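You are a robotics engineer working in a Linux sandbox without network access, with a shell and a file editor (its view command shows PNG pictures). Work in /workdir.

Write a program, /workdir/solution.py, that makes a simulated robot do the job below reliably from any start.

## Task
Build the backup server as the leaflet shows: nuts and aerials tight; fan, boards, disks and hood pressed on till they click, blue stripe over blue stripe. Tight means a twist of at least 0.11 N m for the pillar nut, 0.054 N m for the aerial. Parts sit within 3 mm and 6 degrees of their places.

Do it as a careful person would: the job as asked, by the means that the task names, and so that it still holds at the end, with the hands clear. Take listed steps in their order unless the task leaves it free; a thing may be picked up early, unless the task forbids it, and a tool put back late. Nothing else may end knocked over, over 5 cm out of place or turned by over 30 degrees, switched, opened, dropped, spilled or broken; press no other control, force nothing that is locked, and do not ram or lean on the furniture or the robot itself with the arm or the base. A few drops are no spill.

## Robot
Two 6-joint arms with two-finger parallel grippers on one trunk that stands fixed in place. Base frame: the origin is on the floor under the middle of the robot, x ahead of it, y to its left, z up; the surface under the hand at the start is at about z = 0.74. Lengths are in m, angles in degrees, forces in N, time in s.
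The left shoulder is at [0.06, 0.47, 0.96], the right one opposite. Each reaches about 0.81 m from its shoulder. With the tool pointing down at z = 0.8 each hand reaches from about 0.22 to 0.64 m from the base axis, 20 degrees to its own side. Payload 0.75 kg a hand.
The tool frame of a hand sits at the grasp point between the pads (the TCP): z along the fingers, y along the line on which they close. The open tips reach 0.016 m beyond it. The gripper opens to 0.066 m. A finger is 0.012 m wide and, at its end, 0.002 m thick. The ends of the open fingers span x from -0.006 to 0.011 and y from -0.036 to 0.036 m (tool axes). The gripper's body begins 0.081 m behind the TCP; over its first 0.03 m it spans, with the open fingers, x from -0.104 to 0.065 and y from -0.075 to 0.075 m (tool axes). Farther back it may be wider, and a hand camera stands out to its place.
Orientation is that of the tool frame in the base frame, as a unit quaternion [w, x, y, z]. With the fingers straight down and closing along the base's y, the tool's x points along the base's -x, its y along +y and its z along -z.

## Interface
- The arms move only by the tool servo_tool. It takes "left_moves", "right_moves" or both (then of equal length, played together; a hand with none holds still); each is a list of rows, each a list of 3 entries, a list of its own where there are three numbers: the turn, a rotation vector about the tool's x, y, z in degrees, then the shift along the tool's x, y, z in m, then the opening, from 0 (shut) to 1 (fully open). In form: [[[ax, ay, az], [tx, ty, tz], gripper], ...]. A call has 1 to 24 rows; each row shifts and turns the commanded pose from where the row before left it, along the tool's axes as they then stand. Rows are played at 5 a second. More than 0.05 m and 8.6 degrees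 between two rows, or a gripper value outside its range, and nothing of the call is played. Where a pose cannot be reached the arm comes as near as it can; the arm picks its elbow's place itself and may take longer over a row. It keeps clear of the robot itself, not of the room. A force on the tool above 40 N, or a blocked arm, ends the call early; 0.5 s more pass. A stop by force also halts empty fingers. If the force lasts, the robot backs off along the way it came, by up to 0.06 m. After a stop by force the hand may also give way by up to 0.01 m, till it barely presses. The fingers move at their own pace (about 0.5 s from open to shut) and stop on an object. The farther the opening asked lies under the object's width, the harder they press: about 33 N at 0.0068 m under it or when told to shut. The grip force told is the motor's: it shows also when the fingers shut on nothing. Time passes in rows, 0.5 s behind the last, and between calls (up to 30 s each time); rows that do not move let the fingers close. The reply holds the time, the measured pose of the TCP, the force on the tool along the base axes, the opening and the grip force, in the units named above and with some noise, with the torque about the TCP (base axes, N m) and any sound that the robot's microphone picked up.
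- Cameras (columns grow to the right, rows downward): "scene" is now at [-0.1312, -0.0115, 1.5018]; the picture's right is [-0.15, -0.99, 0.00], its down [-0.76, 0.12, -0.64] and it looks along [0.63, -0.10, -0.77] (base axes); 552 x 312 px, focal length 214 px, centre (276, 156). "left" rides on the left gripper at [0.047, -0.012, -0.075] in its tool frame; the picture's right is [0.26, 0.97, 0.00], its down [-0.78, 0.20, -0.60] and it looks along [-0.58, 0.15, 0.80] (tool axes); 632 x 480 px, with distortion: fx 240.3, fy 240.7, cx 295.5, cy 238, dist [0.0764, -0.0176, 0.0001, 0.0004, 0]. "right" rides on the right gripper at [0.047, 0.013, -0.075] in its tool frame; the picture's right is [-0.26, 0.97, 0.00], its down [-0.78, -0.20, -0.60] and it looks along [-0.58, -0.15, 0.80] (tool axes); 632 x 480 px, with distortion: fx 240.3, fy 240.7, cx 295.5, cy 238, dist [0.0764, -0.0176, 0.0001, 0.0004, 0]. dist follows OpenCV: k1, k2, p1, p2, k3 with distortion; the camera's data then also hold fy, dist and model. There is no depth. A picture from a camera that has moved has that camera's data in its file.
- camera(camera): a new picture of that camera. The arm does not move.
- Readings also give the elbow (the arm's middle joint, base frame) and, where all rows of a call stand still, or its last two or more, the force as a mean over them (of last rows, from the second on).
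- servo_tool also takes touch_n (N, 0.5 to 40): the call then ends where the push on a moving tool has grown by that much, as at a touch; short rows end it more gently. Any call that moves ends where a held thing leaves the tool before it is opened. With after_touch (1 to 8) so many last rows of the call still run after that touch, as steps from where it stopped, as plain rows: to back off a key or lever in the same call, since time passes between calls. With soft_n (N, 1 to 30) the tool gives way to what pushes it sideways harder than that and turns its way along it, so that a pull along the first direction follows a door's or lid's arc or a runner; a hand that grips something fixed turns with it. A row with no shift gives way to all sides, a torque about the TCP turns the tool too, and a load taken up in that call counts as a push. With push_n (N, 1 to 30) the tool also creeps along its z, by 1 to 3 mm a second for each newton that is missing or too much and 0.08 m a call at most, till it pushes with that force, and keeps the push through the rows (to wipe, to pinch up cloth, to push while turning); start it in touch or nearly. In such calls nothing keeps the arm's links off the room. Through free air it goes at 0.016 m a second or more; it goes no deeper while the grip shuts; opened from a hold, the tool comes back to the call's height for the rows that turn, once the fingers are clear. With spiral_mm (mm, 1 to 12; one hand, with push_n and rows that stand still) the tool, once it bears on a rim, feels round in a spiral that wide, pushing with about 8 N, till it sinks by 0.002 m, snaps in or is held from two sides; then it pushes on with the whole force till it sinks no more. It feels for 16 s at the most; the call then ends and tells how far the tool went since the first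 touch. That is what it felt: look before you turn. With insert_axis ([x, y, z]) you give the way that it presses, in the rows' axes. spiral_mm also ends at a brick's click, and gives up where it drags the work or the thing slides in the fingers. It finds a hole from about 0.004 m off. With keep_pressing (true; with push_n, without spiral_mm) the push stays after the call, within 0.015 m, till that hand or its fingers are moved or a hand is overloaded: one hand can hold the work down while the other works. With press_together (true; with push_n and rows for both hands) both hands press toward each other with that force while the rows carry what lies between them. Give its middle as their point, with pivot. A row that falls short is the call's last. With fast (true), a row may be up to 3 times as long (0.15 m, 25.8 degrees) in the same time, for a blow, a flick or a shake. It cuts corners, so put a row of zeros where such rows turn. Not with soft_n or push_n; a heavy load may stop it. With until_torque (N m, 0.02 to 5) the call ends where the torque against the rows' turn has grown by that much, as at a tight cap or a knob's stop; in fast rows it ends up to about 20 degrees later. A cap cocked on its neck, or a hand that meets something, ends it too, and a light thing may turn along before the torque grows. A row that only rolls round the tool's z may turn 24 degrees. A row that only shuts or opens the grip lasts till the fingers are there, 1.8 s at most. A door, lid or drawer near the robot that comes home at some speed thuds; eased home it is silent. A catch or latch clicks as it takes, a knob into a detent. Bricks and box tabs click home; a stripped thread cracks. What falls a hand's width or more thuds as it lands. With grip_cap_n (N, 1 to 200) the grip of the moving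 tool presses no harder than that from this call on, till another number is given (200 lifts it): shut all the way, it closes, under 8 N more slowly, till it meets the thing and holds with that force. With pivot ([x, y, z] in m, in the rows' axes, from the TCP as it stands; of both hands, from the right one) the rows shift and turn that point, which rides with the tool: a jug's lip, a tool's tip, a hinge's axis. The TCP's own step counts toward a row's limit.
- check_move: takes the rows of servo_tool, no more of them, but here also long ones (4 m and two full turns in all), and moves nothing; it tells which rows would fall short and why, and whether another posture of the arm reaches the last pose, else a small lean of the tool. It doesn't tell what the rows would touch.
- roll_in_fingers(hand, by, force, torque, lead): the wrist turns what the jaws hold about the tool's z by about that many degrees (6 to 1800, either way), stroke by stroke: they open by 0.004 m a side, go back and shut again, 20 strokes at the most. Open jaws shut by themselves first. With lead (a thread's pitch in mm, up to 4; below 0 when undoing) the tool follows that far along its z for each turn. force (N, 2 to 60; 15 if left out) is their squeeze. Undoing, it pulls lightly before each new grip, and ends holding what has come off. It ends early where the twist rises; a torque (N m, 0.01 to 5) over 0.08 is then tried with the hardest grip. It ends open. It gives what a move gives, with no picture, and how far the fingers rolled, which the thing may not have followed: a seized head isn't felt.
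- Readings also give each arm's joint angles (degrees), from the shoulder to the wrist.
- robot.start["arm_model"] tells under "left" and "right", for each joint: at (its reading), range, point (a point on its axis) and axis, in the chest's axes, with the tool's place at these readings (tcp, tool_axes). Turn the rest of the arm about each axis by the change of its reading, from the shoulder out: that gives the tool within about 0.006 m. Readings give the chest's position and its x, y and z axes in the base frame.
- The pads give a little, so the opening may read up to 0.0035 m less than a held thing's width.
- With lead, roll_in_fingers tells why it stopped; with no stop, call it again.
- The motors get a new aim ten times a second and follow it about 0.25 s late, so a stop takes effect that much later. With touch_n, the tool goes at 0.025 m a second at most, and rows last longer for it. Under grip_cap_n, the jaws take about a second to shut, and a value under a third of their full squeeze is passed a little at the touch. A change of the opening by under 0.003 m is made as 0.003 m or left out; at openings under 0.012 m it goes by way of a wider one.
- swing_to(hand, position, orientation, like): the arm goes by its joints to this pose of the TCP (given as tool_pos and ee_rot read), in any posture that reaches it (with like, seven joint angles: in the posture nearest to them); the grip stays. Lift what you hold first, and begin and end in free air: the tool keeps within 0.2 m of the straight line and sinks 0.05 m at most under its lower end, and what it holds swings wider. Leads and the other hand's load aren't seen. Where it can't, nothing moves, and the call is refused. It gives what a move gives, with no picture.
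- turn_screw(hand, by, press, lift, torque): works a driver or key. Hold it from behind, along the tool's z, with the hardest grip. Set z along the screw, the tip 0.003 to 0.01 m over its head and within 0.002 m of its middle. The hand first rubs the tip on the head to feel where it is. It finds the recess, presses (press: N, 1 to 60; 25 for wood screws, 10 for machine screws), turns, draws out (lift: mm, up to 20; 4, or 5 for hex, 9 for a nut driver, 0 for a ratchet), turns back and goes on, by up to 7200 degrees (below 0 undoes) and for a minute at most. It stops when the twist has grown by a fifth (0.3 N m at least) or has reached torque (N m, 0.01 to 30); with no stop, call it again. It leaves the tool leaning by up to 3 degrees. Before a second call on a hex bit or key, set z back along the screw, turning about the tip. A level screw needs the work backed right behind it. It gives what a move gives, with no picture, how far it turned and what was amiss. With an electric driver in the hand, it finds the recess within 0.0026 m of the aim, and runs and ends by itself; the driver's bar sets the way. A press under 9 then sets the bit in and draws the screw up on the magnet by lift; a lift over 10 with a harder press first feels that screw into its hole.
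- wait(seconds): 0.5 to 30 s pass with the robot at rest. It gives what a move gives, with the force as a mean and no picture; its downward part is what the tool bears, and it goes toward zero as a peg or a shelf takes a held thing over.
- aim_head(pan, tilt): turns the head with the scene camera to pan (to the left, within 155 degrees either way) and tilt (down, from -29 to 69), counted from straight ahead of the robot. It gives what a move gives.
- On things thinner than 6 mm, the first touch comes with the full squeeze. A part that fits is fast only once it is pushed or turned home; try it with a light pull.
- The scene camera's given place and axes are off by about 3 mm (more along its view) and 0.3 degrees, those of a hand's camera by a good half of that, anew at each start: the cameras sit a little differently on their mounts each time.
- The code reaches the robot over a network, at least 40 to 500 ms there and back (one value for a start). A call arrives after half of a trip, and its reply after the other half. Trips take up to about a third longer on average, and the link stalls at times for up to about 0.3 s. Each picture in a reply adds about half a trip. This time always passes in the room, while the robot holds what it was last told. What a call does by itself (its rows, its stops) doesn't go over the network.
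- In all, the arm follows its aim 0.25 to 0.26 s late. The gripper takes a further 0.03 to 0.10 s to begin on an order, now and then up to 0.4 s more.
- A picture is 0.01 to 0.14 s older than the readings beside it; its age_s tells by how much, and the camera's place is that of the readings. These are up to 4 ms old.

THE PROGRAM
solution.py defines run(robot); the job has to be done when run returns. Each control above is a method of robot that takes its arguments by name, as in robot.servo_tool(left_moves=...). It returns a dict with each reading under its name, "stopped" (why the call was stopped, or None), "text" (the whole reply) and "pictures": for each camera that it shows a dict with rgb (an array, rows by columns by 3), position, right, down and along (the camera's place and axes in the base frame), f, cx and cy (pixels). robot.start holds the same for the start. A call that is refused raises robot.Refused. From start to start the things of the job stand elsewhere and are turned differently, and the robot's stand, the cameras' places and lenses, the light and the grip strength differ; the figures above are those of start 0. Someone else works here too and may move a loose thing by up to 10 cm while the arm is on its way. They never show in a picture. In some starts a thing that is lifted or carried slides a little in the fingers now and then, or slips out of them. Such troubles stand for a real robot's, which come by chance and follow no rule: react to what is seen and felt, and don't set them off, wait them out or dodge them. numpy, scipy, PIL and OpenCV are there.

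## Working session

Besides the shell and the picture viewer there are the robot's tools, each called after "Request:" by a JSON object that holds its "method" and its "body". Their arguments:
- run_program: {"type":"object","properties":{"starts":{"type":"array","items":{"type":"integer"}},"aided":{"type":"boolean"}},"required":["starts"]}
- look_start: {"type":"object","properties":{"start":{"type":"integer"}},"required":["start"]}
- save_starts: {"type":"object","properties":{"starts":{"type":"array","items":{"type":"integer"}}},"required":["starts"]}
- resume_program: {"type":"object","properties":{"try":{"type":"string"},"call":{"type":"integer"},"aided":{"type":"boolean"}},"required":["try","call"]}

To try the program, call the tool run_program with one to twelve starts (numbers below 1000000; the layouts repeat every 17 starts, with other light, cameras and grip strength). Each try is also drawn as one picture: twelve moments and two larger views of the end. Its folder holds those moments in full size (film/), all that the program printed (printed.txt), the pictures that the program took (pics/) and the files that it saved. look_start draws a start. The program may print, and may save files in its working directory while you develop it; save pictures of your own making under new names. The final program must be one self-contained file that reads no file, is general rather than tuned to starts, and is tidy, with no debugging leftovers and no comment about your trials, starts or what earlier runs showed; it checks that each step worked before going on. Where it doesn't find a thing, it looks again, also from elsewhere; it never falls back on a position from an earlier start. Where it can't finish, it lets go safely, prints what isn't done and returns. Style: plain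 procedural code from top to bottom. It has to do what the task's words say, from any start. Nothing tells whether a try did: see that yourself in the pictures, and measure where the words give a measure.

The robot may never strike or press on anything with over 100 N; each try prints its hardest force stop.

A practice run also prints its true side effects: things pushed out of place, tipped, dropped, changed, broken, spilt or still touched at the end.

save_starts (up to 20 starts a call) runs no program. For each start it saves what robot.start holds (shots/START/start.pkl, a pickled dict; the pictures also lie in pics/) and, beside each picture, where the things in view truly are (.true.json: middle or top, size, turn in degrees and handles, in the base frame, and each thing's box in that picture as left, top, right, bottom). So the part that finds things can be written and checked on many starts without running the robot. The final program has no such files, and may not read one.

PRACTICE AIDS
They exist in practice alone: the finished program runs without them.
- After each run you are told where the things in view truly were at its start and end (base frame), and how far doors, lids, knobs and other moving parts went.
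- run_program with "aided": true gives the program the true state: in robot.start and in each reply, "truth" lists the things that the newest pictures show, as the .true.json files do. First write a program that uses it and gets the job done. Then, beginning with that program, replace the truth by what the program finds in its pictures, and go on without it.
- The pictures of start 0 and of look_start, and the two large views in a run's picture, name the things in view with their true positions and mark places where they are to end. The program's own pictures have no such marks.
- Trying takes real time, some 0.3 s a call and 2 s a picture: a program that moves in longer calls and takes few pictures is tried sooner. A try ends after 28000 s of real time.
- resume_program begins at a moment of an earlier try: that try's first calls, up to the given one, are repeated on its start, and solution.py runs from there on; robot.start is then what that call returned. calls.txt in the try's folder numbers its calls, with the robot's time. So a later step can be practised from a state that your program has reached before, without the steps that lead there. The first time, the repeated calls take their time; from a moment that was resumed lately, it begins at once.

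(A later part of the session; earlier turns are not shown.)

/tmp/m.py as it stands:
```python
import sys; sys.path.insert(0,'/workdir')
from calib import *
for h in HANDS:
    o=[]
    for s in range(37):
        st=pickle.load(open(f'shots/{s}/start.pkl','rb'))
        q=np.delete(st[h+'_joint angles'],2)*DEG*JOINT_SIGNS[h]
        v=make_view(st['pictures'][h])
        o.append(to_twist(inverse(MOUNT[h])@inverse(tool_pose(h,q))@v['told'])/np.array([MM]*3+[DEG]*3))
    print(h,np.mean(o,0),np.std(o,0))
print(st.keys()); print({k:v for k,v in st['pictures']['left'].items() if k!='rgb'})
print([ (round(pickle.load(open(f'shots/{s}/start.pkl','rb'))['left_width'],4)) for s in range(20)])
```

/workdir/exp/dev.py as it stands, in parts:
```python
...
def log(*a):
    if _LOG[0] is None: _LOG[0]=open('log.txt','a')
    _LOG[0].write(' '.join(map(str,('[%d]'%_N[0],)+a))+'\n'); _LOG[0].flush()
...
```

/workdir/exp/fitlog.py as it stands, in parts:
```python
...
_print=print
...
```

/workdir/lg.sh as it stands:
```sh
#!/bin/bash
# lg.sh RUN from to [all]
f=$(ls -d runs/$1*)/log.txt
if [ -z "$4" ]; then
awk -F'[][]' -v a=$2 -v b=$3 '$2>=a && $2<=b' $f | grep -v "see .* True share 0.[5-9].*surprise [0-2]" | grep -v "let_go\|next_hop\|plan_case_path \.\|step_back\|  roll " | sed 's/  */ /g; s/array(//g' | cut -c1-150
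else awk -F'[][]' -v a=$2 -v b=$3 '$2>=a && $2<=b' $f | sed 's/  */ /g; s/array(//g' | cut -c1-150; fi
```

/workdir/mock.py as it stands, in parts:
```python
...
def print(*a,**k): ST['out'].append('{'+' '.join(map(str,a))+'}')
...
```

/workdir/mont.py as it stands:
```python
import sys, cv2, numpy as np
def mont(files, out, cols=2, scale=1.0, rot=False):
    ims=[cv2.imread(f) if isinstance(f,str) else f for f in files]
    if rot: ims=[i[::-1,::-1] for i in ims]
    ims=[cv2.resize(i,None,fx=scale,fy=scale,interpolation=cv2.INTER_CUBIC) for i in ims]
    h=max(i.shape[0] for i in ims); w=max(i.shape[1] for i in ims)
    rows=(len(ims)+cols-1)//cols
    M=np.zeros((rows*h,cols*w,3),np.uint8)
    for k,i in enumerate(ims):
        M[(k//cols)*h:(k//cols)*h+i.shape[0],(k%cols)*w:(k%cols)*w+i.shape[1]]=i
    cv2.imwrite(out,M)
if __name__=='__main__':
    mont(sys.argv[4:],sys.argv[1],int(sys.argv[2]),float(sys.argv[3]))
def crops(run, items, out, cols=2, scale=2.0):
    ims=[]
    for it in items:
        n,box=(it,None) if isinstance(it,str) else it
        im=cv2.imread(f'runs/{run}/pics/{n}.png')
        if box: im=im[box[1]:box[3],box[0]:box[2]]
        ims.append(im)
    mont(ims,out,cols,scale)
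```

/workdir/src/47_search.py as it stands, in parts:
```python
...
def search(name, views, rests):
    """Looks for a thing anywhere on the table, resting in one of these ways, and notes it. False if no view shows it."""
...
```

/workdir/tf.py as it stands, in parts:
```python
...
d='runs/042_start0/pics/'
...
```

```bash
cd /workdir && cat >> exp/fitlog.py <<'EOF'
_run=run
def run(r):
    try: _run(r)
    except RuntimeError as e: _print('ABORT',e)
EOF
for s in 51 53 54 55; do echo == $s; grep -E "BUILT|PRINT" runs/047_start$s/log.txt | cut -c1-110; done
```

```text
== 51
[162] BUILT processor True calls 127 real 174 true [0.352, 0.038, 0.76] yaw 179.0 tilt 0 est-true [-3.  1. -0.
[188] BUILT heat sink True calls 26 real 31 true [0.353, 0.037, 0.775] yaw -1.0 tilt 0 est-true [-4.  3.  0.]
[289] BUILT nut 1 True calls 101 real 112 true [0.35, 0.086, 0.783] yaw 21.0 tilt 0 est-true [-3.  1.  0.]
[460] BUILT nut 2 True calls 171 real 218 true [0.343, -0.013, 0.783] yaw -54.0 tilt 0 est-true [-1.  2. -0.]
[492] BUILT fan True calls 32 real 37 true [0.345, 0.027, 0.79] yaw -5.0 tilt 0 est-true [-1.  3.  0.]
[519] BUILT wireless card True calls 27 real 36 true [0.384, 0.08, 0.768] yaw 175.0 tilt 1 est-true [-1.  2.  
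[553] BUILT memory 1 True calls 34 real 48 true [0.39, 0.024, 0.767] yaw 175.0 tilt 0 est-true [-1.  3.  1.]
[583] BUILT memory 2 True calls 30 real 43 true [0.299, 0.032, 0.767] yaw 176.0 tilt 0 est-true [-2.  2.  0.]
[614] BUILT disk 1 True calls 31 real 44 true [0.267, 0.036, 0.787] yaw 175.0 tilt 0 est-true [-2.  0.  0.]
[641] BUILT disk 2 True calls 27 real 33 true [0.235, 0.038, 0.787] yaw 175.0 tilt 0 est-true [-3.  1.  1.]
[661] PRINT Setback with the hood: the case is not where it was
[681] PRINT Setback with the hood: the case is not where it was
[701] PRINT Setback with the hood: the case is not where it was
[721] PRINT Setback with the hood: the case is not where it was
[741] PRINT Setback with the hood: the case is not where it was
[761] PRINT Setback with the hood: the case is not where it was
[781] PRINT Setback with the hood: the case is not where it was
[801] PRINT Setback with the hood: the case is not where it was
== 53
[136] BUILT processor True calls 117 real 156 true [0.427, 0.076, 0.76] yaw 28.0 tilt 0 est-true [ 2.  0. -0.]
[161] BUILT heat sink True calls 25 real 29 true [0.427, 0.075, 0.775] yaw 28.0 tilt 0 est-true [2. 1. 0.]
[282] BUILT nut 1 True calls 121 real 146 true [0.436, 0.043, 0.783] yaw -134.0 tilt 0 est-true [ 2. -0.  0.]
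[384] BUILT nut 2 True calls 102 real 108 true [0.395, 0.14, 0.783] yaw -153.0 tilt 0 est-true [ 1. -0.  0.]
[410] BUILT fan True calls 26 real 31 true [0.407, 0.1, 0.79] yaw 18.0 tilt 0 est-true [ 1. -1.  0.]
[438] BUILT wireless card True calls 28 real 39 true [0.391, 0.037, 0.768] yaw 18.0 tilt 0 est-true [ 1. -0.  
[468] BUILT memory 1 True calls 30 real 37 true [0.364, 0.087, 0.767] yaw 18.0 tilt 0 est-true [ 1. -1.  1.]
[520] BUILT memory 2 True calls 52 real 69 true [0.451, 0.114, 0.768] yaw 18.0 tilt 0 est-true [ 1.  1. -0.]
[569] PRINT Setback with the disk 1: the disk 1 has not clicked
[587] PRINT Setback with the disk 1: the disk 1 has not clicked
[610] PRINT Setback with the disk 1: the disk 1 has not clicked
[628] PRINT Setback with the disk 1: the disk 1 has not clicked
[646] PRINT Setback with the disk 1: the disk 1 has not clicked
[665] PRINT Setback with the disk 1: the disk 1 has not clicked
[683] PRINT Setback with the disk 1: the disk 1 has not clicked
[704] PRINT Setback with the disk 1: the disk 1 has not clicked
== 54
[44] PRINT Setback with the processor: the fan is not where it was
[201] BUILT processor True calls 182 real 234 true [0.351, 0.066, 0.76] yaw 94.0 tilt 0 est-true [-2.  0. -0.]
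[226] BUILT heat sink True calls 25 real 29 true [0.351, 0.066, 0.775] yaw -86.0 tilt 0 est-true [-2.  0.  0.]
[321] BUILT nut 1 True calls 95 real 98 true [0.394, 0.076, 0.783] yaw -158.0 tilt 0 est-true [-2.  1.  0.]
[470] BUILT nut 2 True calls 149 real 177 true [0.296, 0.074, 0.783] yaw -174.0 tilt 0 est-true [-1.  0.  0.]
[497] BUILT fan True calls 27 real 29 true [0.338, 0.076, 0.79] yaw -179.0 tilt 0 est-true [-0.  2.  0.]
[525] BUILT wireless card True calls 28 real 32 true [0.395, 0.042, 0.768] yaw 92.0 tilt 1 est-true [-1.  1.  
[554] BUILT memory 1 True calls 29 real 35 true [0.34, 0.029, 0.767] yaw 92.0 tilt 1 est-true [-1.  2.  1.]
[582] BUILT memory 2 True calls 28 real 34 true [0.338, 0.122, 0.767] yaw 92.0 tilt 0 est-true [-2.  1.  0.]
[615] BUILT disk 1 True calls 33 real 35 true [0.337, 0.153, 0.787] yaw 92.0 tilt 0 est-true [-2.  2.  0.]
[645] BUILT disk 2 True calls 30 real 35 true [0.337, 0.185, 0.787] yaw 91.0 tilt 0 est-true [-3.  2.  0.]
[666] PRINT Setback with the hood: the case is not where it was
[686] PRINT Setback with the hood: the case is not where it was
[706] PRINT Setback with the hood: the case is not where it was
[726] PRINT Setback with the hood: the case is not where it was
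[767] BUILT hood True calls 122 real 205 true [0.337, 0.102, 0.802] yaw 93.0 tilt 0 est-true [-1.  2. -1.]
[780] PRINT Setback with the aerial 1: the case is not where it was
[801] PRINT Setback with the aerial 1: the case is not where it was
[822] PRINT Setback with the aerial 1: the case is not where it was
== 55
[87] BUILT processor True calls 68 real 94 true [0.407, 0.115, 0.76] yaw 81.0 tilt 0 est-true [ 2.  1. -0.]
[112] BUILT heat sink True calls 25 real 32 true [0.407, 0.116, 0.775] yaw 82.0 tilt 0 est-true [2. 0. 0.]
[231] BUILT nut 1 True calls 119 real 154 true [0.448, 0.114, 0.783] yaw -149.0 tilt 0 est-true [2. 2. 0.]
[350] BUILT nut 2 True calls 119 real 156 true [0.35, 0.139, 0.783] yaw -132.0 tilt 0 est-true [ 4. -1.  0.]
[378] BUILT fan True calls 28 real 30 true [0.392, 0.13, 0.79] yaw -104.0 tilt 0 est-true [ 3. -0.  0.]
[406] BUILT wireless card True calls 28 real 37 true [0.438, 0.081, 0.768] yaw 76.0 tilt 1 est-true [2. 1. 1.]
[481] BUILT memory 1 True calls 75 real 106 true [0.382, 0.084, 0.767] yaw 77.0 tilt 0 est-true [2. 1. 1.]
[509] BUILT memory 2 True calls 28 real 37 true [0.404, 0.173, 0.767] yaw 77.0 tilt 0 est-true [2. 1. 1.]
[545] PRINT Setback with the disk 1: the disk 1 has not clicked
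[564] PRINT Setback with the disk 1: the disk 1 has not clicked
[582] PRINT Setback with the disk 1: the disk 1 has not clicked
[600] PRINT Setback with the disk 1: the disk 1 has not clicked
[618] PRINT Setback with the disk 1: the disk 1 has not clicked
[636] PRINT Setback with the disk 1: the disk 1 has not clicked
[654] PRINT Setback with the disk 1: the disk 1 has not clicked
[672] PRINT Setback with the disk 1: the disk 1 has not clicked
```

```bash
cd /workdir && ./lg.sh 047_start53 540 590 | cut -c1-140; echo; ./lg.sh 047_start55 515 548 | cut -c1-140
```

```text
[540] held disk 1 [ 0.4 0. -0.9 0. 0.3 0. ] true [0.484, 0.122, 0.836] yaw 18.0 tilt 0 est-true [ 0. 1. -1.]
[542] held disk 1 [ 0.4 0. -0.9 0. 0.3 0. ] true [0.484, 0.123, 0.812] yaw 18.0 tilt 0 est-true [-0. 0. -1.]
[546] line_up done 11s [ 0.4 0. -0.9 0. 0.3 0. ]
[547] push to 13.6 0N -> [ 1.1 -1.1 14.6] [-0.2 -0.2 0.1] F [-1. 0.2 2.8] T [-0.04 0.02 -0.05] w 8.8 sq 33
[548] push to 9.6 3N -> [ 2.1 -1.2 14.3] [-0.1 -0.1 0.2] F [-3.6 3.2 12.2] T [ 0.11 0.32 -0.13] w 8.8 sq 33
[549] push to 9.3 3N -> [ 2.1 -1.3 14.2] [-0.1 -0.1 0.2] F [-1.9 2.3 12.4] T [-0.08 0.1 0.01] w 8.8 sq 33
[550] push to 9.2 3N -> [ 1.7 -1. 14. ] [-0. -0.1 0.2] F [-0.8 1.2 13.9] T [0.04 0.17 0.07] w 8.8 sq 33
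[551] push to 9.0 5N -> [ 1.6 -0.9 13.9] [ 0. -0. 0.1] F [-3.2 3.1 13.8] T [-0.14 0.09 0.01] w 8.8 sq 33
[552] push to 8.9 8N -> [ 1.7 -0.8 13.7] [ 0. -0. 0.1] F [-0.9 2.3 15.4] T [-0.09 0.05 0.05] w 8.8 sq 33
[554] push to 13.6 0N -> [ 1.1 -0.7 14.4] [-0.3 -0.4 0.3] F [ 2. -2. 0.7] T [ 0.04 -0.01 0.01] w 8.8 sq 33
[555] push to 9.4 3N -> [ 1. -0.6 13.4] [-0.1 0.1 0.2] F [-10.3 6.5 7.9] T [-0.13 0.06 -0.1 ] w 8.8 sq 33
[556] push to 8.4 3N -> [ 1.3 -0.5 13.4] [ 0. -0. 0.1] F [-4.9 5.5 12. ] T [-0.29 0. -0.01] w 8.8 sq 33
[557] push to 8.4 3N -> [ 1.2 -0.5 13.2] [-0.1 0. 0.1] F [-2. 2. 13.2] T [-0.12 0.16 0.01] w 8.8 sq 33
[558] push to 8.2 5N -> [1.5 3.7 9. ] [0.8 0.2 0.2] F [-5.2 7.1 10.8] T [-0.28 0. -0.09] w 8.8 sq 33
[559] push to 4.0 8N -> [1.9 6.5 5.4] [1.1 0.3 0.2] F [-5.4 7.4 15. ] T [-0.11 0.03 -0.11] w 8.8 sq 33
[560] push to 0.0 9N -> [4. 1.7 4.6] [ 0.3 -0.2 -0. ] F [-6.9 7.7 15.9] T [ 0.08 0.31 -0.21] w 8.8 sq 33
[561] push to 0.0 14N -> [3.6 1.5 4.4] [ 0.1 -0.2 0. ] F [-2. 3.4 22.5] T [ 0.02 0.12 -0.18] w 8.8 sq 33
[562] push to 0.0 19N -> [3.6 1.6 4.4] [ 0.2 -0.2 0. ] F [-6.5 8.2 24.4] T [-0.1 -0.04 -0.2 ] w 8.8 sq 33
[563] push to 0.0 24N -> [3.5 1.2 3.8] [ 0.1 -0.2 0. ] F [ 0.1 1.8 30. ] T [-0.02 0.13 -0.17] w 8.8 sq 33
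[564] push to 0.0 29N -> [3.4 1.4 3.3] [ 0.3 -0.1 0. ] F [-2.7 4.3 31.1] T [-0.01 0.15 -0.18] w 8.8 sq 33
[565] push to 0.0 33N -> [ 3.1 0.9 -0.1] [-0. -0.2 0.1] F [ 2.2 0.2 32. ] T [-0.06 -0.01 -0.15] w 9.0 sq 33
[569] see case True share 0.36 n 535 surprise 5.1 [ 2.1 -0.2 0.1 -0.1 -0.2 -0.4]
[569] PRINT Setback with the disk 1: the disk 1 has not clicked
[569] CHECKPOINT setback1 call 569
[570] pick left disk 1 [483 124 753 18 0] lean 0 w 10 at [ 0. 0. 60.]
[573] see case True share 0.53 n 651 surprise 5.1 [ 0.5 -3.7 -0.1 -0.2 -0.1 -0.5]
[573] see disk 1 False share 0.28 n 198 surprise 3.4 [-0.6 0. 0.1 -0.1 -0.5 -0.7]
[575] see disk 1 False share 0.26 n 214 surprise 3.0 [-0.3 -0.2 0.2 -0.2 -0.4 -0.8]
[577] pick done 5s ('F [ 2.2 -1.8 4.8] T [ 0.16 0.06 -0.01] w 8.8 sq 33', [ 0.3, 0. , -0.6, -0. , 0. , 0. ]))
[578] push to 0.0 9N -> [ 0.7 -0.3 0.3] [-0.2 -0.3 0. ] F [ 7.8 -4.7 1.1] T [-0.01 -0.05 -0.17] w 8.8 sq 33
[579] push to 0.0 14N -> [ 0.8 0.1 -0.1] [0.1 0. 0.2] F [-2.5 1.2 14.9] T [-0.23 -0.05 -0.12] w 8.8 sq 33
[580] push to 0.0 19N -> [ 0.7 -0.2 -0.2] [-0.3 -0.3 -0.1] F [ 5.5 -3.1 10.4] T [-0.03 -0.16 -0.1 ] w 8.8 sq 33
[581] push to 0.0 24N -> [ 0.7 -0. -0.4] [ 0. -0. 0.] F [-4.7 5.1 22.6] T [-0.23 -0.13 -0.15] w 8.8 sq 33
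[582] push to 0.0 29N -> [ 0.7 -0.1 -0.3] [-0.2 -0.3 0.1] F [ 7.3 -4.6 17.6] T [-0.08 -0.2 -0.07] w 8.8 sq 33
[583] push to 0.0 33N -> [ 0.6 -0. -0.6] [-0. 0.2 0.2] F [-3.9 4.2 29.9] T [-0.12 -0.12 -0.09] w 8.8 sq 33
[587] PRINT Setback with the disk 1: the disk 1 has not clicked
[587] CHECKPOINT setback2 call 587
[588] pick left disk 1 [484 122 753 17 0] lean 0 w 10 at [ 0. 0. 60.]

[515] see disk 1 True share 0.36 n 201 surprise 1.4 [ 0.4 0.2 -0. 0.1 -0.3 -0.1]
[518] pick done 9s ('F [-7.4 2.6 0.9] T [-0.03 -0.12 -0.05] w 8.8 sq 31', [-0.5, -0. , -0. , -0. , -0.2, -0. ]))
[520] held disk 1 [-0.5 -0. -0. -0. -0.2 -0. ] true [0.574, 0.318, 0.818] yaw -96.0 tilt 1 est-true [ 3. 2. -1.]
[520] line_up left [45 0 12 0 0] 0.0201
[523] held disk 1 [-0.5 -0. -0. -0. -0.2 -0. ] true [0.414, 0.203, 0.839] yaw 76.0 tilt 0 est-true [ 1. 1. -1.]
[525] held disk 1 [-0.5 -0. -0. -0. -0.2 -0. ] true [0.414, 0.204, 0.812] yaw 76.0 tilt 1 est-true [ 1. 1. -1.]
[529] line_up done 12s [-0.5 -0. -0. -0. -0.2 -0. ]
[530] push to 13.6 0N -> [ 0.7 0.3 14.3] [ 0.1 -0.2 -0.2] F [-1.6 0. 4.4] T [-0.03 0.04 -0.01] w 8.8 sq 31
[531] push to 9.3 3N -> [-0.2 1.3 13.1] [0. 0.3 0.2] F [-3.3 0.8 13. ] T [ 0.03 -0.01 -0.03] w 8.8 sq 31
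[532] push to 8.1 3N -> [-0.2 1.3 13. ] [-0. 0. 0.2] F [-9.2 5.4 11.7] T [-0.04 -0.27 0.06] w 8.8 sq 31
[533] push to 8.0 3N -> [-0.2 1.3 12.8] [-0.1 0.1 0.1] F [-4.1 2.4 13.4] T [ 0.05 -0.15 0.09] w 8.8 sq 31
[534] push to 7.8 5N -> [-0.2 1.4 12.7] [ 0. 0. -0.] F [-8.8 4.2 15.5] T [ 0.13 -0.05 -0.02] w 8.8 sq 31
[535] push to 7.7 8N -> [-0.2 8.8 4.6] [ 1.3 -0.1 0.1] F [-6.8 1.6 10.7] T [-0.04 -0.17 -0.03] w 8.9 sq 31
[536] push to 0.0 9N -> [-0.6 8.8 3.9] [ 1.3 -0.1 -0. ] F [-10.8 5.3 24.1] T [0.31 0.25 0.03] w 8.8 sq 31
[537] push to 0.0 14N -> [-0.6 8.7 3.9] [ 1.3 -0.2 -0. ] F [-10.9 6.7 25.5] T [0.09 0.08 0.05] w 8.8 sq 31
[538] push to 0.0 19N -> [-0.5 8.6 3.8] [ 1.2 -0.2 -0.1] F [-10.5 5.2 29.8] T [0.19 0.25 0.02] w 8.8 sq 31
[539] push to 0.0 24N -> [-0.3 8.1 3.1] [ 1. -0.2 -0.1] F [-8.2 3.9 31.4] T [0.14 0.2 0.05] w 8.8 sq 31
[540] push to 0.0 29N -> [-0.3 7.7 1.5] [ 1.1 -0.1 -0.1] F [-7.9 5.8 30.9] T [ 0.01 -0.01 0.01] w 8.8 sq 31
[541] push to 0.0 33N -> [-0.4 7.1 -1. ] [ 0.8 -0.1 -0.1] F [-6.7 2.3 31.1] T [ 0. -0.08 0.01] w 8.9 sq 31
[545] PRINT Setback with the disk 1: the disk 1 has not clicked
[545] CHECKPOINT setback1 call 545
[546] pick left disk 1 [414 205 753 76 0] lean 0 w 10 at [ 0. 0. 60.]
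```

```bash
cd /workdir && cat > pushes.py <<'EOF'
import sys,re,glob
kind=sys.argv[1]
for pat in sys.argv[2:]:
  for f in sorted(glob.glob('runs/%s*/log.txt'%pat)):
    cur=None; out=[]
    for l in open(f):
        m=re.match(r'\[(\d+)\] pick \w+ ([a-z ]+?)( \d)? \[',l)
        if m:
            if out and cur and cur.startswith(kind): print(f[5:-8],cur,' '.join(out))
            cur=m.group(2)+(m.group(3) or ''); out=[]; n=m.group(1); cur+='@'+n
        m=re.search(r'push to ([-\d.]+) (\d+)N -> \[(.*?)\]',l)
        if m:
            v=[float(x) for x in m.group(3).split()]; out.append('%sN(%.1f,%.1f|%.1f)'%(m.group(2),*v))
        if 'line_up l' in l or 'line_up r' in l: out.append('L')
        if 'square_up l' in l or 'square_up r' in l: out.append('SQ')
        if 'snap' in l or 'click' in l and 'PRINT' not in l: out.append('*')
    if out and cur and cur.startswith(kind): print(f[5:-8],cur,' '.join(out))
EOF
python3 pushes.py disk 03 04 | grep " L " | cut -c1-330; python3 pushes.py mem 047 | cut -c1-700;  python3 pushes.py wire 047 | cut -c1-400; python3 pushes.py nut 047 | cut -c1-400
```

```text
037_start11 disk 1@709 L *
037_start11 disk 2@751 L *
042_start0 disk 1@883 L 2N(-0.6,-0.2|11.9) 3N(-0.2,0.4|4.6) 3N(-0.5,0.1|-0.9) 9N(-0.6,0.2|-0.0) 14N(0.1,0.2|-0.9) * 19N(-0.3,0.7|-2.1)
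042_start0 disk 2@913 L 2N(0.1,0.1|13.0) 3N(-0.8,1.1|7.7) 3N(0.1,0.3|0.4) 9N(-0.1,0.4|0.3) * 14N(-0.9,0.9|-0.8)
042_start1 disk 1@551 L 2N(-0.4,1.6|10.8) 3N(-1.0,1.5|0.1) 9N(-0.3,1.4|-0.6) * 14N(-0.8,1.0|-2.2)
042_start1 disk 2@578 L 2N(-0.7,-0.3|6.2) 3N(-0.3,0.1|-0.9) 9N(-0.3,0.0|-0.4) 14N(0.3,0.5|-0.9) 19N(-0.2,-0.2|-0.8) * 24N(0.2,-0.9|-2.0)
042_start2 disk 1@651 L 2N(0.4,1.5|11.5) 3N(1.2,7.7|3.8) 3N(3.2,1.5|3.2) 3N(2.4,1.5|3.5) 5N(2.7,1.8|3.1) 8N(2.6,1.2|3.1) 9N(2.6,1.9|2.9) 14N(2.2,1.0|3.1) 19N(2.4,1.7|2.6) 24N(2.3,1.0|2.9) 29N(2.4,1.4|2.6) 33N(2.4,0.8|2.6) L 2N(-0.1,3.8|5.6) 3N(-0.2,2.9|3.0) 3N(1.0,3.2|2.7) 3N(-0.3,3.4|3.6) 5N(0.7,3.4|2.6) 8N(0.8,3.1|3.1) 9N(0.9,
042_start2 disk 2@982 L 2N(0.1,-2.0|15.2) 3N(0.7,-3.8|12.1) 3N(-0.2,-4.1|10.6) 3N(0.2,-7.4|6.1) 5N(0.3,-5.3|6.3) 8N(0.4,-4.9|6.2) 2N(0.3,1.7|7.2) 3N(1.0,-5.5|6.2) 3N(0.3,-2.1|6.8) 3N(0.2,-1.6|6.7) 5N(0.5,-2.2|6.5) 8N(0.6,-2.1|6.4) 2N(0.9,0.2|16.4) 2N(1.5,-3.6|12.6) 3N(1.4,-3.1|3.1) 3N(2.1,-3.1|-2.1) 9N(1.9,-3.0|-2.2) 14N(2.1,-2.
047_start51 disk 1@583 L 0N(0.7,-0.3|15.0) 3N(0.1,1.4|9.1) 3N(0.4,1.2|3.3) 9N(0.0,1.2|-0.5) 14N(0.2,1.2|-0.2) 19N(0.3,1.1|-0.4) 24N(0.6,1.1|-0.6) 29N(1.3,0.8|-0.6) * 33N(0.4,1.4|-1.7)
047_start51 disk 2@614 L 0N(0.3,0.3|14.9) 3N(0.3,0.6|6.7) 3N(0.3,0.9|0.4) 9N(0.1,1.1|0.4) * 14N(0.2,1.4|-0.8)
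047_start53 disk 1@520 L 0N(1.1,-1.1|14.6) 3N(2.1,-1.2|14.3) 3N(2.1,-1.3|14.2) 3N(1.7,-1.0|14.0) 5N(1.6,-0.9|13.9) 8N(1.7,-0.8|13.7) 0N(1.1,-0.7|14.4) 3N(1.0,-0.6|13.4) 3N(1.3,-0.5|13.4) 3N(1.2,-0.5|13.2) 5N(1.5,3.7|9.0) 8N(1.9,6.5|5.4) 9N(4.0,1.7|4.6) 14N(3.6,1.5|4.4) 19N(3.6,1.6|4.4) 24N(3.5,1.2|3.8) 29N(3.4,1.4|3.3) 33N(3.1,0
047_start54 disk 1@582 L 0N(-0.2,-0.1|13.8) 3N(0.2,0.4|7.1) 3N(0.1,-0.0|0.1) 9N(-0.1,-0.1|-0.0) 14N(0.1,-0.2|0.0) 19N(0.0,0.0|-0.3) * 24N(0.1,0.6|-1.3)
047_start54 disk 2@615 L 0N(0.0,0.0|13.2) 3N(0.8,0.5|5.8) 9N(0.4,0.1|-0.4) 14N(-0.2,-0.4|-0.3) 19N(0.4,0.4|-0.4) * 24N(0.2,0.8|-1.6)
047_start55 disk 1@509 L 0N(0.7,0.3|14.3) 3N(-0.2,1.3|13.1) 3N(-0.2,1.3|13.0) 3N(-0.2,1.3|12.8) 5N(-0.2,1.4|12.7) 8N(-0.2,8.8|4.6) 9N(-0.6,8.8|3.9) 14N(-0.6,8.7|3.9) 19N(-0.5,8.6|3.8) 24N(-0.3,8.1|3.1) 29N(-0.3,7.7|1.5) 33N(-0.4,7.1|-1.0)
047_start51 memory 1@519 L 0N(0.3,0.5|6.2) 0N(0.2,0.4|5.2) 3N(0.1,0.7|3.8) 3N(0.2,0.5|3.0) 3N(0.3,0.5|2.9) 5N(0.1,0.5|2.3) 9N(0.4,0.6|1.6) 14N(0.5,0.5|1.7) * 19N(0.5,0.6|-2.0)
047_start51 memory 2@553 L 0N(-0.1,0.4|5.0) 3N(-0.1,0.4|2.5) 9N(-0.1,0.4|1.4) * 14N(0.1,0.7|-1.8)
047_start53 memory 1@438 L 0N(0.5,-0.4|5.1) 3N(0.9,-0.3|2.8) 3N(1.0,-0.5|2.7) 9N(0.8,-0.3|1.8) * 14N(0.9,-0.4|-1.7)
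047_start53 memory 2@468 L 0N(0.5,-0.8|6.1) 0N(0.6,-0.7|5.9) 0N(0.5,-0.7|6.0) SQ L 0N(0.6,-0.8|6.0) 0N(0.3,-0.9|7.0) 0N(0.5,-0.9|5.7) 3N(0.6,-1.0|5.0) 3N(0.7,-1.1|4.0) 3N(0.6,-1.0|3.4) 5N(0.5,-1.0|3.3) 8N(0.8,-1.0|1.6) * 9N(0.7,-1.1|1.0)
047_start54 memory 1@525 L 0N(-0.9,0.1|5.7) 3N(-1.3,-0.1|5.4) 3N(0.2,-1.0|2.9) 3N(0.1,-1.3|2.2) 9N(0.1,-1.2|2.3) * 14N(-0.0,-1.0|-1.8)
047_start54 memory 2@554 L 0N(0.1,-0.7|5.7) 3N(0.1,-0.9|4.0) 3N(-0.1,-0.9|2.8) 9N(-0.1,-0.7|2.0) * 14N(0.2,-0.7|-1.5)
047_start55 memory 1@406 L 0N(-0.0,-0.2|6.3) 0N(-0.0,-0.1|6.4) 0N(-0.9,-3.4|7.9) SQ L 0N(0.0,0.6|6.3) 0N(-0.1,0.7|6.0) 0N(0.5,-2.0|7.5) L 0N(0.1,1.1|6.1) 0N(0.4,-1.4|7.4) 0N(0.1,1.1|5.3) 3N(-0.2,0.9|4.7) 3N(-0.2,0.9|4.1) 3N(-0.2,0.9|3.7) 5N(-0.1,0.9|3.6) 8N(0.1,0.6|2.9) 9N(0.2,0.7|2.8) * 14N(-0.1,0.7|-0.5)
047_start55 memory 2@481 L 0N(-0.5,0.3|5.4) 3N(-0.2,0.0|3.9) 3N(-0.5,0.1|2.8) 9N(-0.3,0.2|2.1) * 14N(-0.4,0.3|-1.2)
047_start51 wireless card@492 L 0N(0.5,-0.1|4.8) 3N(0.2,-0.2|3.0) 3N(0.1,-0.2|2.7) * 9N(0.6,0.1|-1.0)
047_start53 wireless card@410 L 0N(0.5,-0.1|4.4) 3N(0.4,-0.4|2.8) 3N(0.4,-0.4|2.3) * 9N(0.2,-0.3|-1.4)
047_start54 wireless card@497 L 0N(0.9,-0.2|5.1) 3N(0.8,0.1|2.4) * 9N(0.8,-0.1|-1.1)
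047_start55 wireless card@378 L 0N(0.1,-0.2|5.1) 3N(-0.2,-0.0|2.9) 3N(-0.1,-0.3|0.8) * 9N(-0.1,-0.1|-1.2)
047_start51 nut 1@188 L 2N(1.6,1.6|6.5) 2N(-0.2,1.0|3.4) 0N(-0.0,0.9|3.4)
047_start51 nut 2@336 L 2N(-0.7,-0.3|7.1) 2N(-1.0,-0.6|7.0) 2N(-0.7,-0.4|6.9) 2N(-0.4,-0.5|7.0) L 2N(-0.7,-0.3|7.1) 2N(-0.4,0.2|7.1) 2N(-0.2,0.4|7.1) 2N(-0.5,0.3|7.2) L 2N(-3.2,-5.6|10.2) 2N(-0.3,0.2|7.2) 0N(-0.1,0.0|7.2)
047_start53 nut 1@182 L 2N(2.9,-3.2|6.4) 2N(0.9,-0.4|3.3) 0N(0.8,-0.2|3.4)
047_start53 nut 2@282 L 2N(2.8,-1.3|5.9) 2N(0.0,0.5|3.1) 0N(-0.1,0.6|3.1)
047_start54 nut 1@226 L 2N(-0.5,-4.8|6.7) 2N(0.1,-0.8|4.0) 0N(0.3,-0.6|4.2)
047_start54 nut 2@368 L 2N(-1.9,-4.6|6.8) 2N(-3.4,-0.5|6.8) 2N(-0.3,-0.4|4.1) 0N(-0.1,-0.4|4.1)
047_start55 nut 1@134 L 2N(1.0,-5.3|7.7) 2N(-0.2,-0.3|4.9) 0N(-0.2,-0.2|4.9)
047_start55 nut 2@252 L 2N(-1.1,-3.8|8.0) 2N(-0.1,0.3|5.2) 0N(-0.2,0.3|5.2)
```

```bash
cd /workdir && cat m.py; python3 m.py 047_start55 2 1.0 525 545 r525 2>&1 | tail -3; ./lg.sh 047_start55 406 425 | grep held
```

```text
import sys,cv2,glob
from mont import mont
# usage: m.py run cols scale n[:x0,y0,x1,y1] ...   (n = call number; prefix r for raw picture)
run,cols,sc=sys.argv[1],int(sys.argv[2]),float(sys.argv[3]); ims=[]; box=None
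run=glob.glob('runs/'+run+'*')[0]
def raw(n):
    P=sorted(glob.glob(run+'/pics/*.png'),key=lambda f:int(f.split('/')[-1].split('_')[0])); C=[int(l.split()[0].strip(':.')) for l in open(run+'/calls.txt') if 'camera' in l]
    return P[len(P)-len(C)+C.index(n)]
for a in sys.argv[4:]:
    n,*b=a.split(':')
    if b: box=[int(v) for v in b[0].split(',')] if b[0] else None
    if n[0]=='r':
        im=cv2.resize(cv2.imread(raw(int(n[1:]))),None,fx=2,fy=2,interpolation=cv2.INTER_CUBIC)
    else: im=cv2.imread(run+'/see_%04d.jpg'%int(n))
    if box: im=im[2*box[1]:2*box[3],2*box[0]:2*box[2]]
    im=cv2.resize(im,None,fx=sc/2,fy=sc/2,interpolation=cv2.INTER_AREA if sc<2 else cv2.INTER_CUBIC); cv2.putText(im,n,(5,20),0,0.6,(0,255,255),2); ims.append(im)
mont(ims,'v/a.png',cols)
[418] held memory 1 [-0.7 -0. -0.4 -0. 0. 0. ] true [0.456, 0.329, 0.799] yaw -96.0 tilt 2 est-true [3. 2. 0.]
[421] held memory 1 [-0.7 -0. -0.4 -0. 0. 0. ] true [0.383, 0.082, 0.808] yaw 76.0 tilt 1 est-true [ 3. 0. -1.]
[423] held memory 1 [-0.7 -0. -0.4 -0. 0. 0. ] true [0.382, 0.083, 0.78] yaw 76.0 tilt 0 est-true [3. 0. 0.]
```

View /workdir/v/a.png

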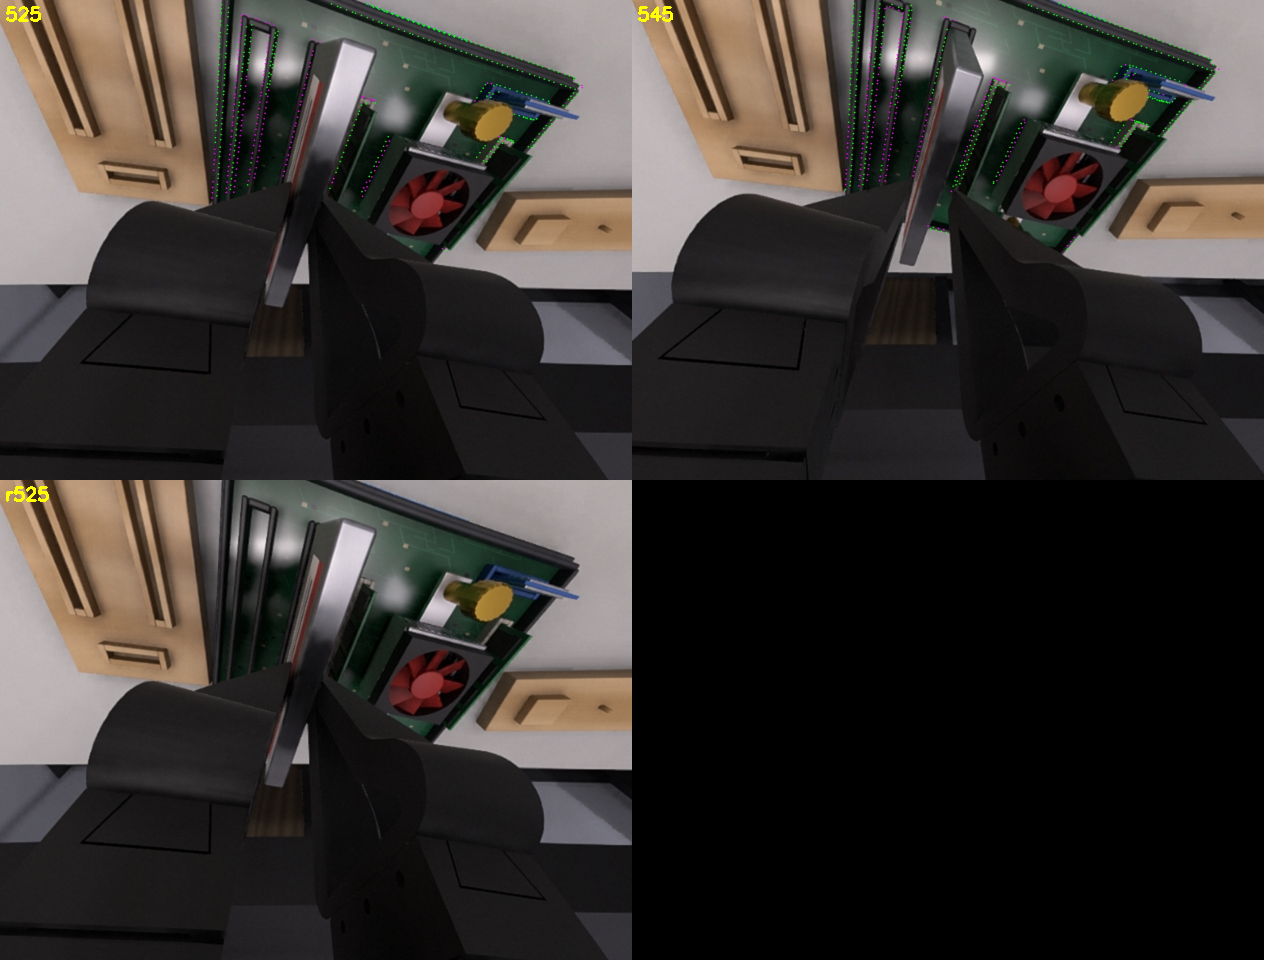

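```bash
cd /workdir && ./lg.sh 047_start51 655 682 all | grep -v "next_hop" | cut -c1-140 | head -30; ./lg.sh 047_start54 660 668 all | cut -c1-140 | head -12;  ./lg.sh 047_start54 740 802 all | cut -c1-140 | head -60
```

```text
[657] see hood True share 0.76 n 494 surprise 1.4 [-0. 0.2 -0.2 0.2 0. -0.1]
[657] held hood [ 1.5 -0.2 -0.6 0. -0.1 0.1] true [0.313, 0.03, 0.845] yaw 175.0 tilt 0 est-true [-3. 1. -1.]
[661] see case False share 0.28 n 560 surprise 2.3 [ 0.7 3.3 1.7 0.6 -0. -0.3]
[661] see case False share 0.28 n 558 surprise 1.5 [ 0.8 3.4 1.3 0.5 -0. -0.3]
[661] see case False share 0.28 n 551 surprise 1.2 [ 0.8 3.5 1.2 0.4 0. -0.3]
[661] lose case
[661] PRINT Setback with the hood: the case is not where it was
[661] CHECKPOINT setback1 call 661
[661] step_back
[662] find case
[674] find done 20s ([309., 33., 740.]), 'true [0.311, 0.032, 0.757] yaw 175.0 tilt 0 est-true [-2. 1. 1.]')
[674] line_up right [0 0 9 0 0] 0.0156
[677] see hood True share 0.77 n 487 surprise 1.3 [ 0.1 0.2 -0. 0.1 0. -0.1]
[677] held hood [ 1.4 -0.3 -0.6 -0.1 -0. 0.1] true [0.31, 0.03, 0.844] yaw 175.0 tilt 1 est-true [-2. 1. -1.]
[681] see case False share 0.30 n 573 surprise 2.2 [ 0.4 3.9 1.9 0.7 0. -0.1]
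[681] see case False share 0.30 n 561 surprise 1.6 [ 0.4 4. 1.6 0.5 0. -0.1]
[681] see case False share 0.30 n 567 surprise 1.3 [ 0.4 4. 1.4 0.5 0.1 -0.1]
[681] lose case
[681] PRINT Setback with the hood: the case is not where it was
[681] CHECKPOINT setback2 call 681
[681] step_back
[682] find case
[662] see hood True share 0.42 n 247 surprise 2.3 [-0.3 0.6 -0.3 0.3 0.2 0. ]
[662] held hood [ 0.4 -0.2 -0.7 0.3 0.1 0.3] true [0.335, 0.109, 0.841] yaw 91.0 tilt 1 est-true [-0. 3. -0.]
[666] see case False share 0.29 n 341 surprise 0.8 [-0. 0.8 -0.2 0.1 -0.1 0.2]
[666] see case False share 0.28 n 346 surprise 0.5 [-0. 0.9 -0.4 0. -0.1 0.2]
[666] see case False share 0.29 n 342 surprise 0.5 [-0. 0.9 -0.5 0. -0.1 0.2]
[666] lose case
[666] PRINT Setback with the hood: the case is not where it was
[666] CHECKPOINT setback2 call 666
[666] step_back
[667] find case
[742] see hood True share 0.44 n 252 surprise 2.2 [-0.2 0.2 -0.4 0.1 0.1 0.2]
[742] held hood [ 1.3 -0.1 0.5 0.9 -9.5 0.2] true [0.334, 0.102, 0.845] yaw 94.0 tilt 1 est-true [-0. 3. -1.]
[746] see case True share 0.35 n 476 surprise 1.6 [ 0.4 -0.5 -2. -0.2 -0.2 -0.1]
[746] see hood True share 0.53 n 359 surprise 2.5 [-0.2 2.1 0.4 1.1 0.4 0.1]
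[748] WATCH hood [ 1.5 2.4 43.7 0.1 0.1 0.5] -> [-1.6 5.6 39.7 1. 0.9 0.6]
[750] see hood True share 0.45 n 250 surprise 1.2 [ 0.5 -0.2 -0. -0.1 -0.5 0. ]
[750] held hood [ 1.2 -0.1 0.6 0.9 -9.5 0.2] true [0.337, 0.101, 0.819] yaw 93.0 tilt 1 est-true [-2. 3. -1.]
[754] line_up done 22s [ 1.2 -0.1 0.6 0.9 -9.5 0.2]
[755] push to 9.1 0N -> [ 0.2 0.9 11.8] [ 0. -0.1 0.1] F [-0.6 -0.4 -0.3] T [ 0.07 0.04 -0.07] w 15.5 sq 33
[757] push to 9.1 0N -> [0.9 1.1 9.8] [ 0.1 -0.3 -0.1] F [-0.1 -0.4 -1. ] T [ 0.03 0.09 -0.11] w 15.5 sq 33
[758] push to 4.8 3N -> [1.4 2. 3.2] [-0. 0.1 0.1] F [-0.5 -1.4 0.8] T [-0.02 0.2 0.1 ] w 15.5 sq 33
[759] push to 0.0 9N -> [1.3 1.2 2.5] [ 0.3 -0.3 -0.2] F [ 1. 3.6 10.4] T [0.12 0.34 0.03] w 15.5 sq 34
[760] push to 0.0 14N -> [1.2 0.9 2.5] [ 0.3 -0. -0. ] F [ 1.1 -1.4 14.2] T [0.19 0.2 0.05] w 15.5 sq 33
[761] push to 0.0 19N -> [-1.1 2.1 2.7] [-0. 0.2 0. ] F [3.2 6.6 7.7] T [ 0.46 -0.02 -0.13] w 15.5 sq 33
[762] push to 0.0 24N -> [0.8 1. 2.1] [0.3 0. 0.1] F [ 1.9 4.6 21.2] T [ 0.28 0.09 -0.03] w 15.5 sq 33
[763] <servo_tool> None ['heard: snap']
[763] push to 0.0 29N -> [0.5 0.7 1.3] [-0. -0.2 -0.1] F [ 9.1 17.7 20.4] T [ 0.36 0.29 -0.03] w 15.5 sq 33
[763] let_go right case
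[765] let_go done 3s F [ 1. 1.6 -0.4] T [0. 0.04 0. ] w 23.8 sq 0
[767] see hood True share 0.57 n 314 surprise 3.4 [ 1.5 1.5 1.2 0. -0. -0.3]
[767] BUILT hood True calls 122 real 205 true [0.337, 0.102, 0.802] yaw 93.0 tilt 0 est-true [-1. 2. -1.]
[767] CHECKPOINT done hood call 767
[767] next_hop aerial 1 . .
[767] next_hop done 0s 
[767] pick right aerial 1 [ 338 -189 754 -81 0] lean 0 w 9 at [ 0. 0. 68.]
[771] see peg holder True share 0.62 n 178 surprise 2.5 [-1.5 0.1 1.7 0. -0.2 -0.3]
[771] see aerial 1 True share 0.77 n 54 surprise 0.7 [-0.1 0.1 0. 0.3 0.7 0. ]
[773] see peg holder True share 0.65 n 183 surprise 1.4 [-0.3 0.1 -0.4 -0. -0.1 -0. ]
[773] see aerial 1 True share 0.77 n 63 surprise 0.6 [ 0.1 0.1 -0. 0. 0. 0. ]
[775] pick done 9s ('F [1.4 1.3 5.1] T [-0.06 0.08 0.05] w 7.9 sq 33', [-0.6, -0. , 0.1, 0. , -0.2, 0. ]))
[777] see aerial 1 True share 0.79 n 34 surprise 1.1 [ 0.9 0.6 0.1 0.5 -0.4 -0. ]
[777] held aerial 1 [-0.3 0. 0. 0.4 0.3 0. ] true [0.338, -0.188, 0.829] yaw -82.0 tilt 1 est-true [-0. 1. 0.]
[777] line_up right [-75 52 89 -60 0] 0.0118
[780] see aerial 1 True share 0.49 n 34 surprise 0.4 [-0. -0.1 0. -0. 0.1 -0. ]
[780] see hood False share 0.28 n 289 surprise 2.0 [ 0.2 0.9 1.4 -0.5 -0. -0.3]
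[780] see hood False share 0.28 n 288 surprise 1.2 [ 0.3 1.3 1.2 -0.3 -0. -0.4]
[780] see hood False share 0.28 n 284 surprise 1.7 [ 0.2 0.7 1.5 -0.6 -0. -0.2]
[780] lose case
[780] PRINT Setback with the aerial 1: the case is not where it was
[780] CHECKPOINT setback6 call 780
[780] step_back
[780] find case
[798] find done 26s ([336., 103., 740.]), 'true [0.337, 0.102, 0.757] yaw 93.0 tilt 0 est-true [-1. 1. 1.]')
[798] next_hop aerial 1 . .
[798] next_hop done 0s 
[798] line_up right [-75 52 89 -60 0] 0.0118
[801] see aerial 1 True share 0.51 n 34 surprise 1.3 [-0.1 -0.2 0. -0.2 0.1 -0. ]
[801] see hood False share 0.29 n 302 surprise 1.6 [ 0.5 2.3 0.6 -0. -0. -0.1]
[801] see hood False share 0.29 n 297 surprise 1.3 [ 0.4 1.8 0.9 -0.3 0. -0.1]
[801] see hood False share 0.28 n 300 surprise 1.4 [ 0.3 1.6 0.9 -0.4 0.2 -0.2]
[801] lose case
[801] PRINT Setback with the aerial 1: the case is not where it was
[801] CHECKPOINT setback7 call 801
[801] step_back
[801] find case
```

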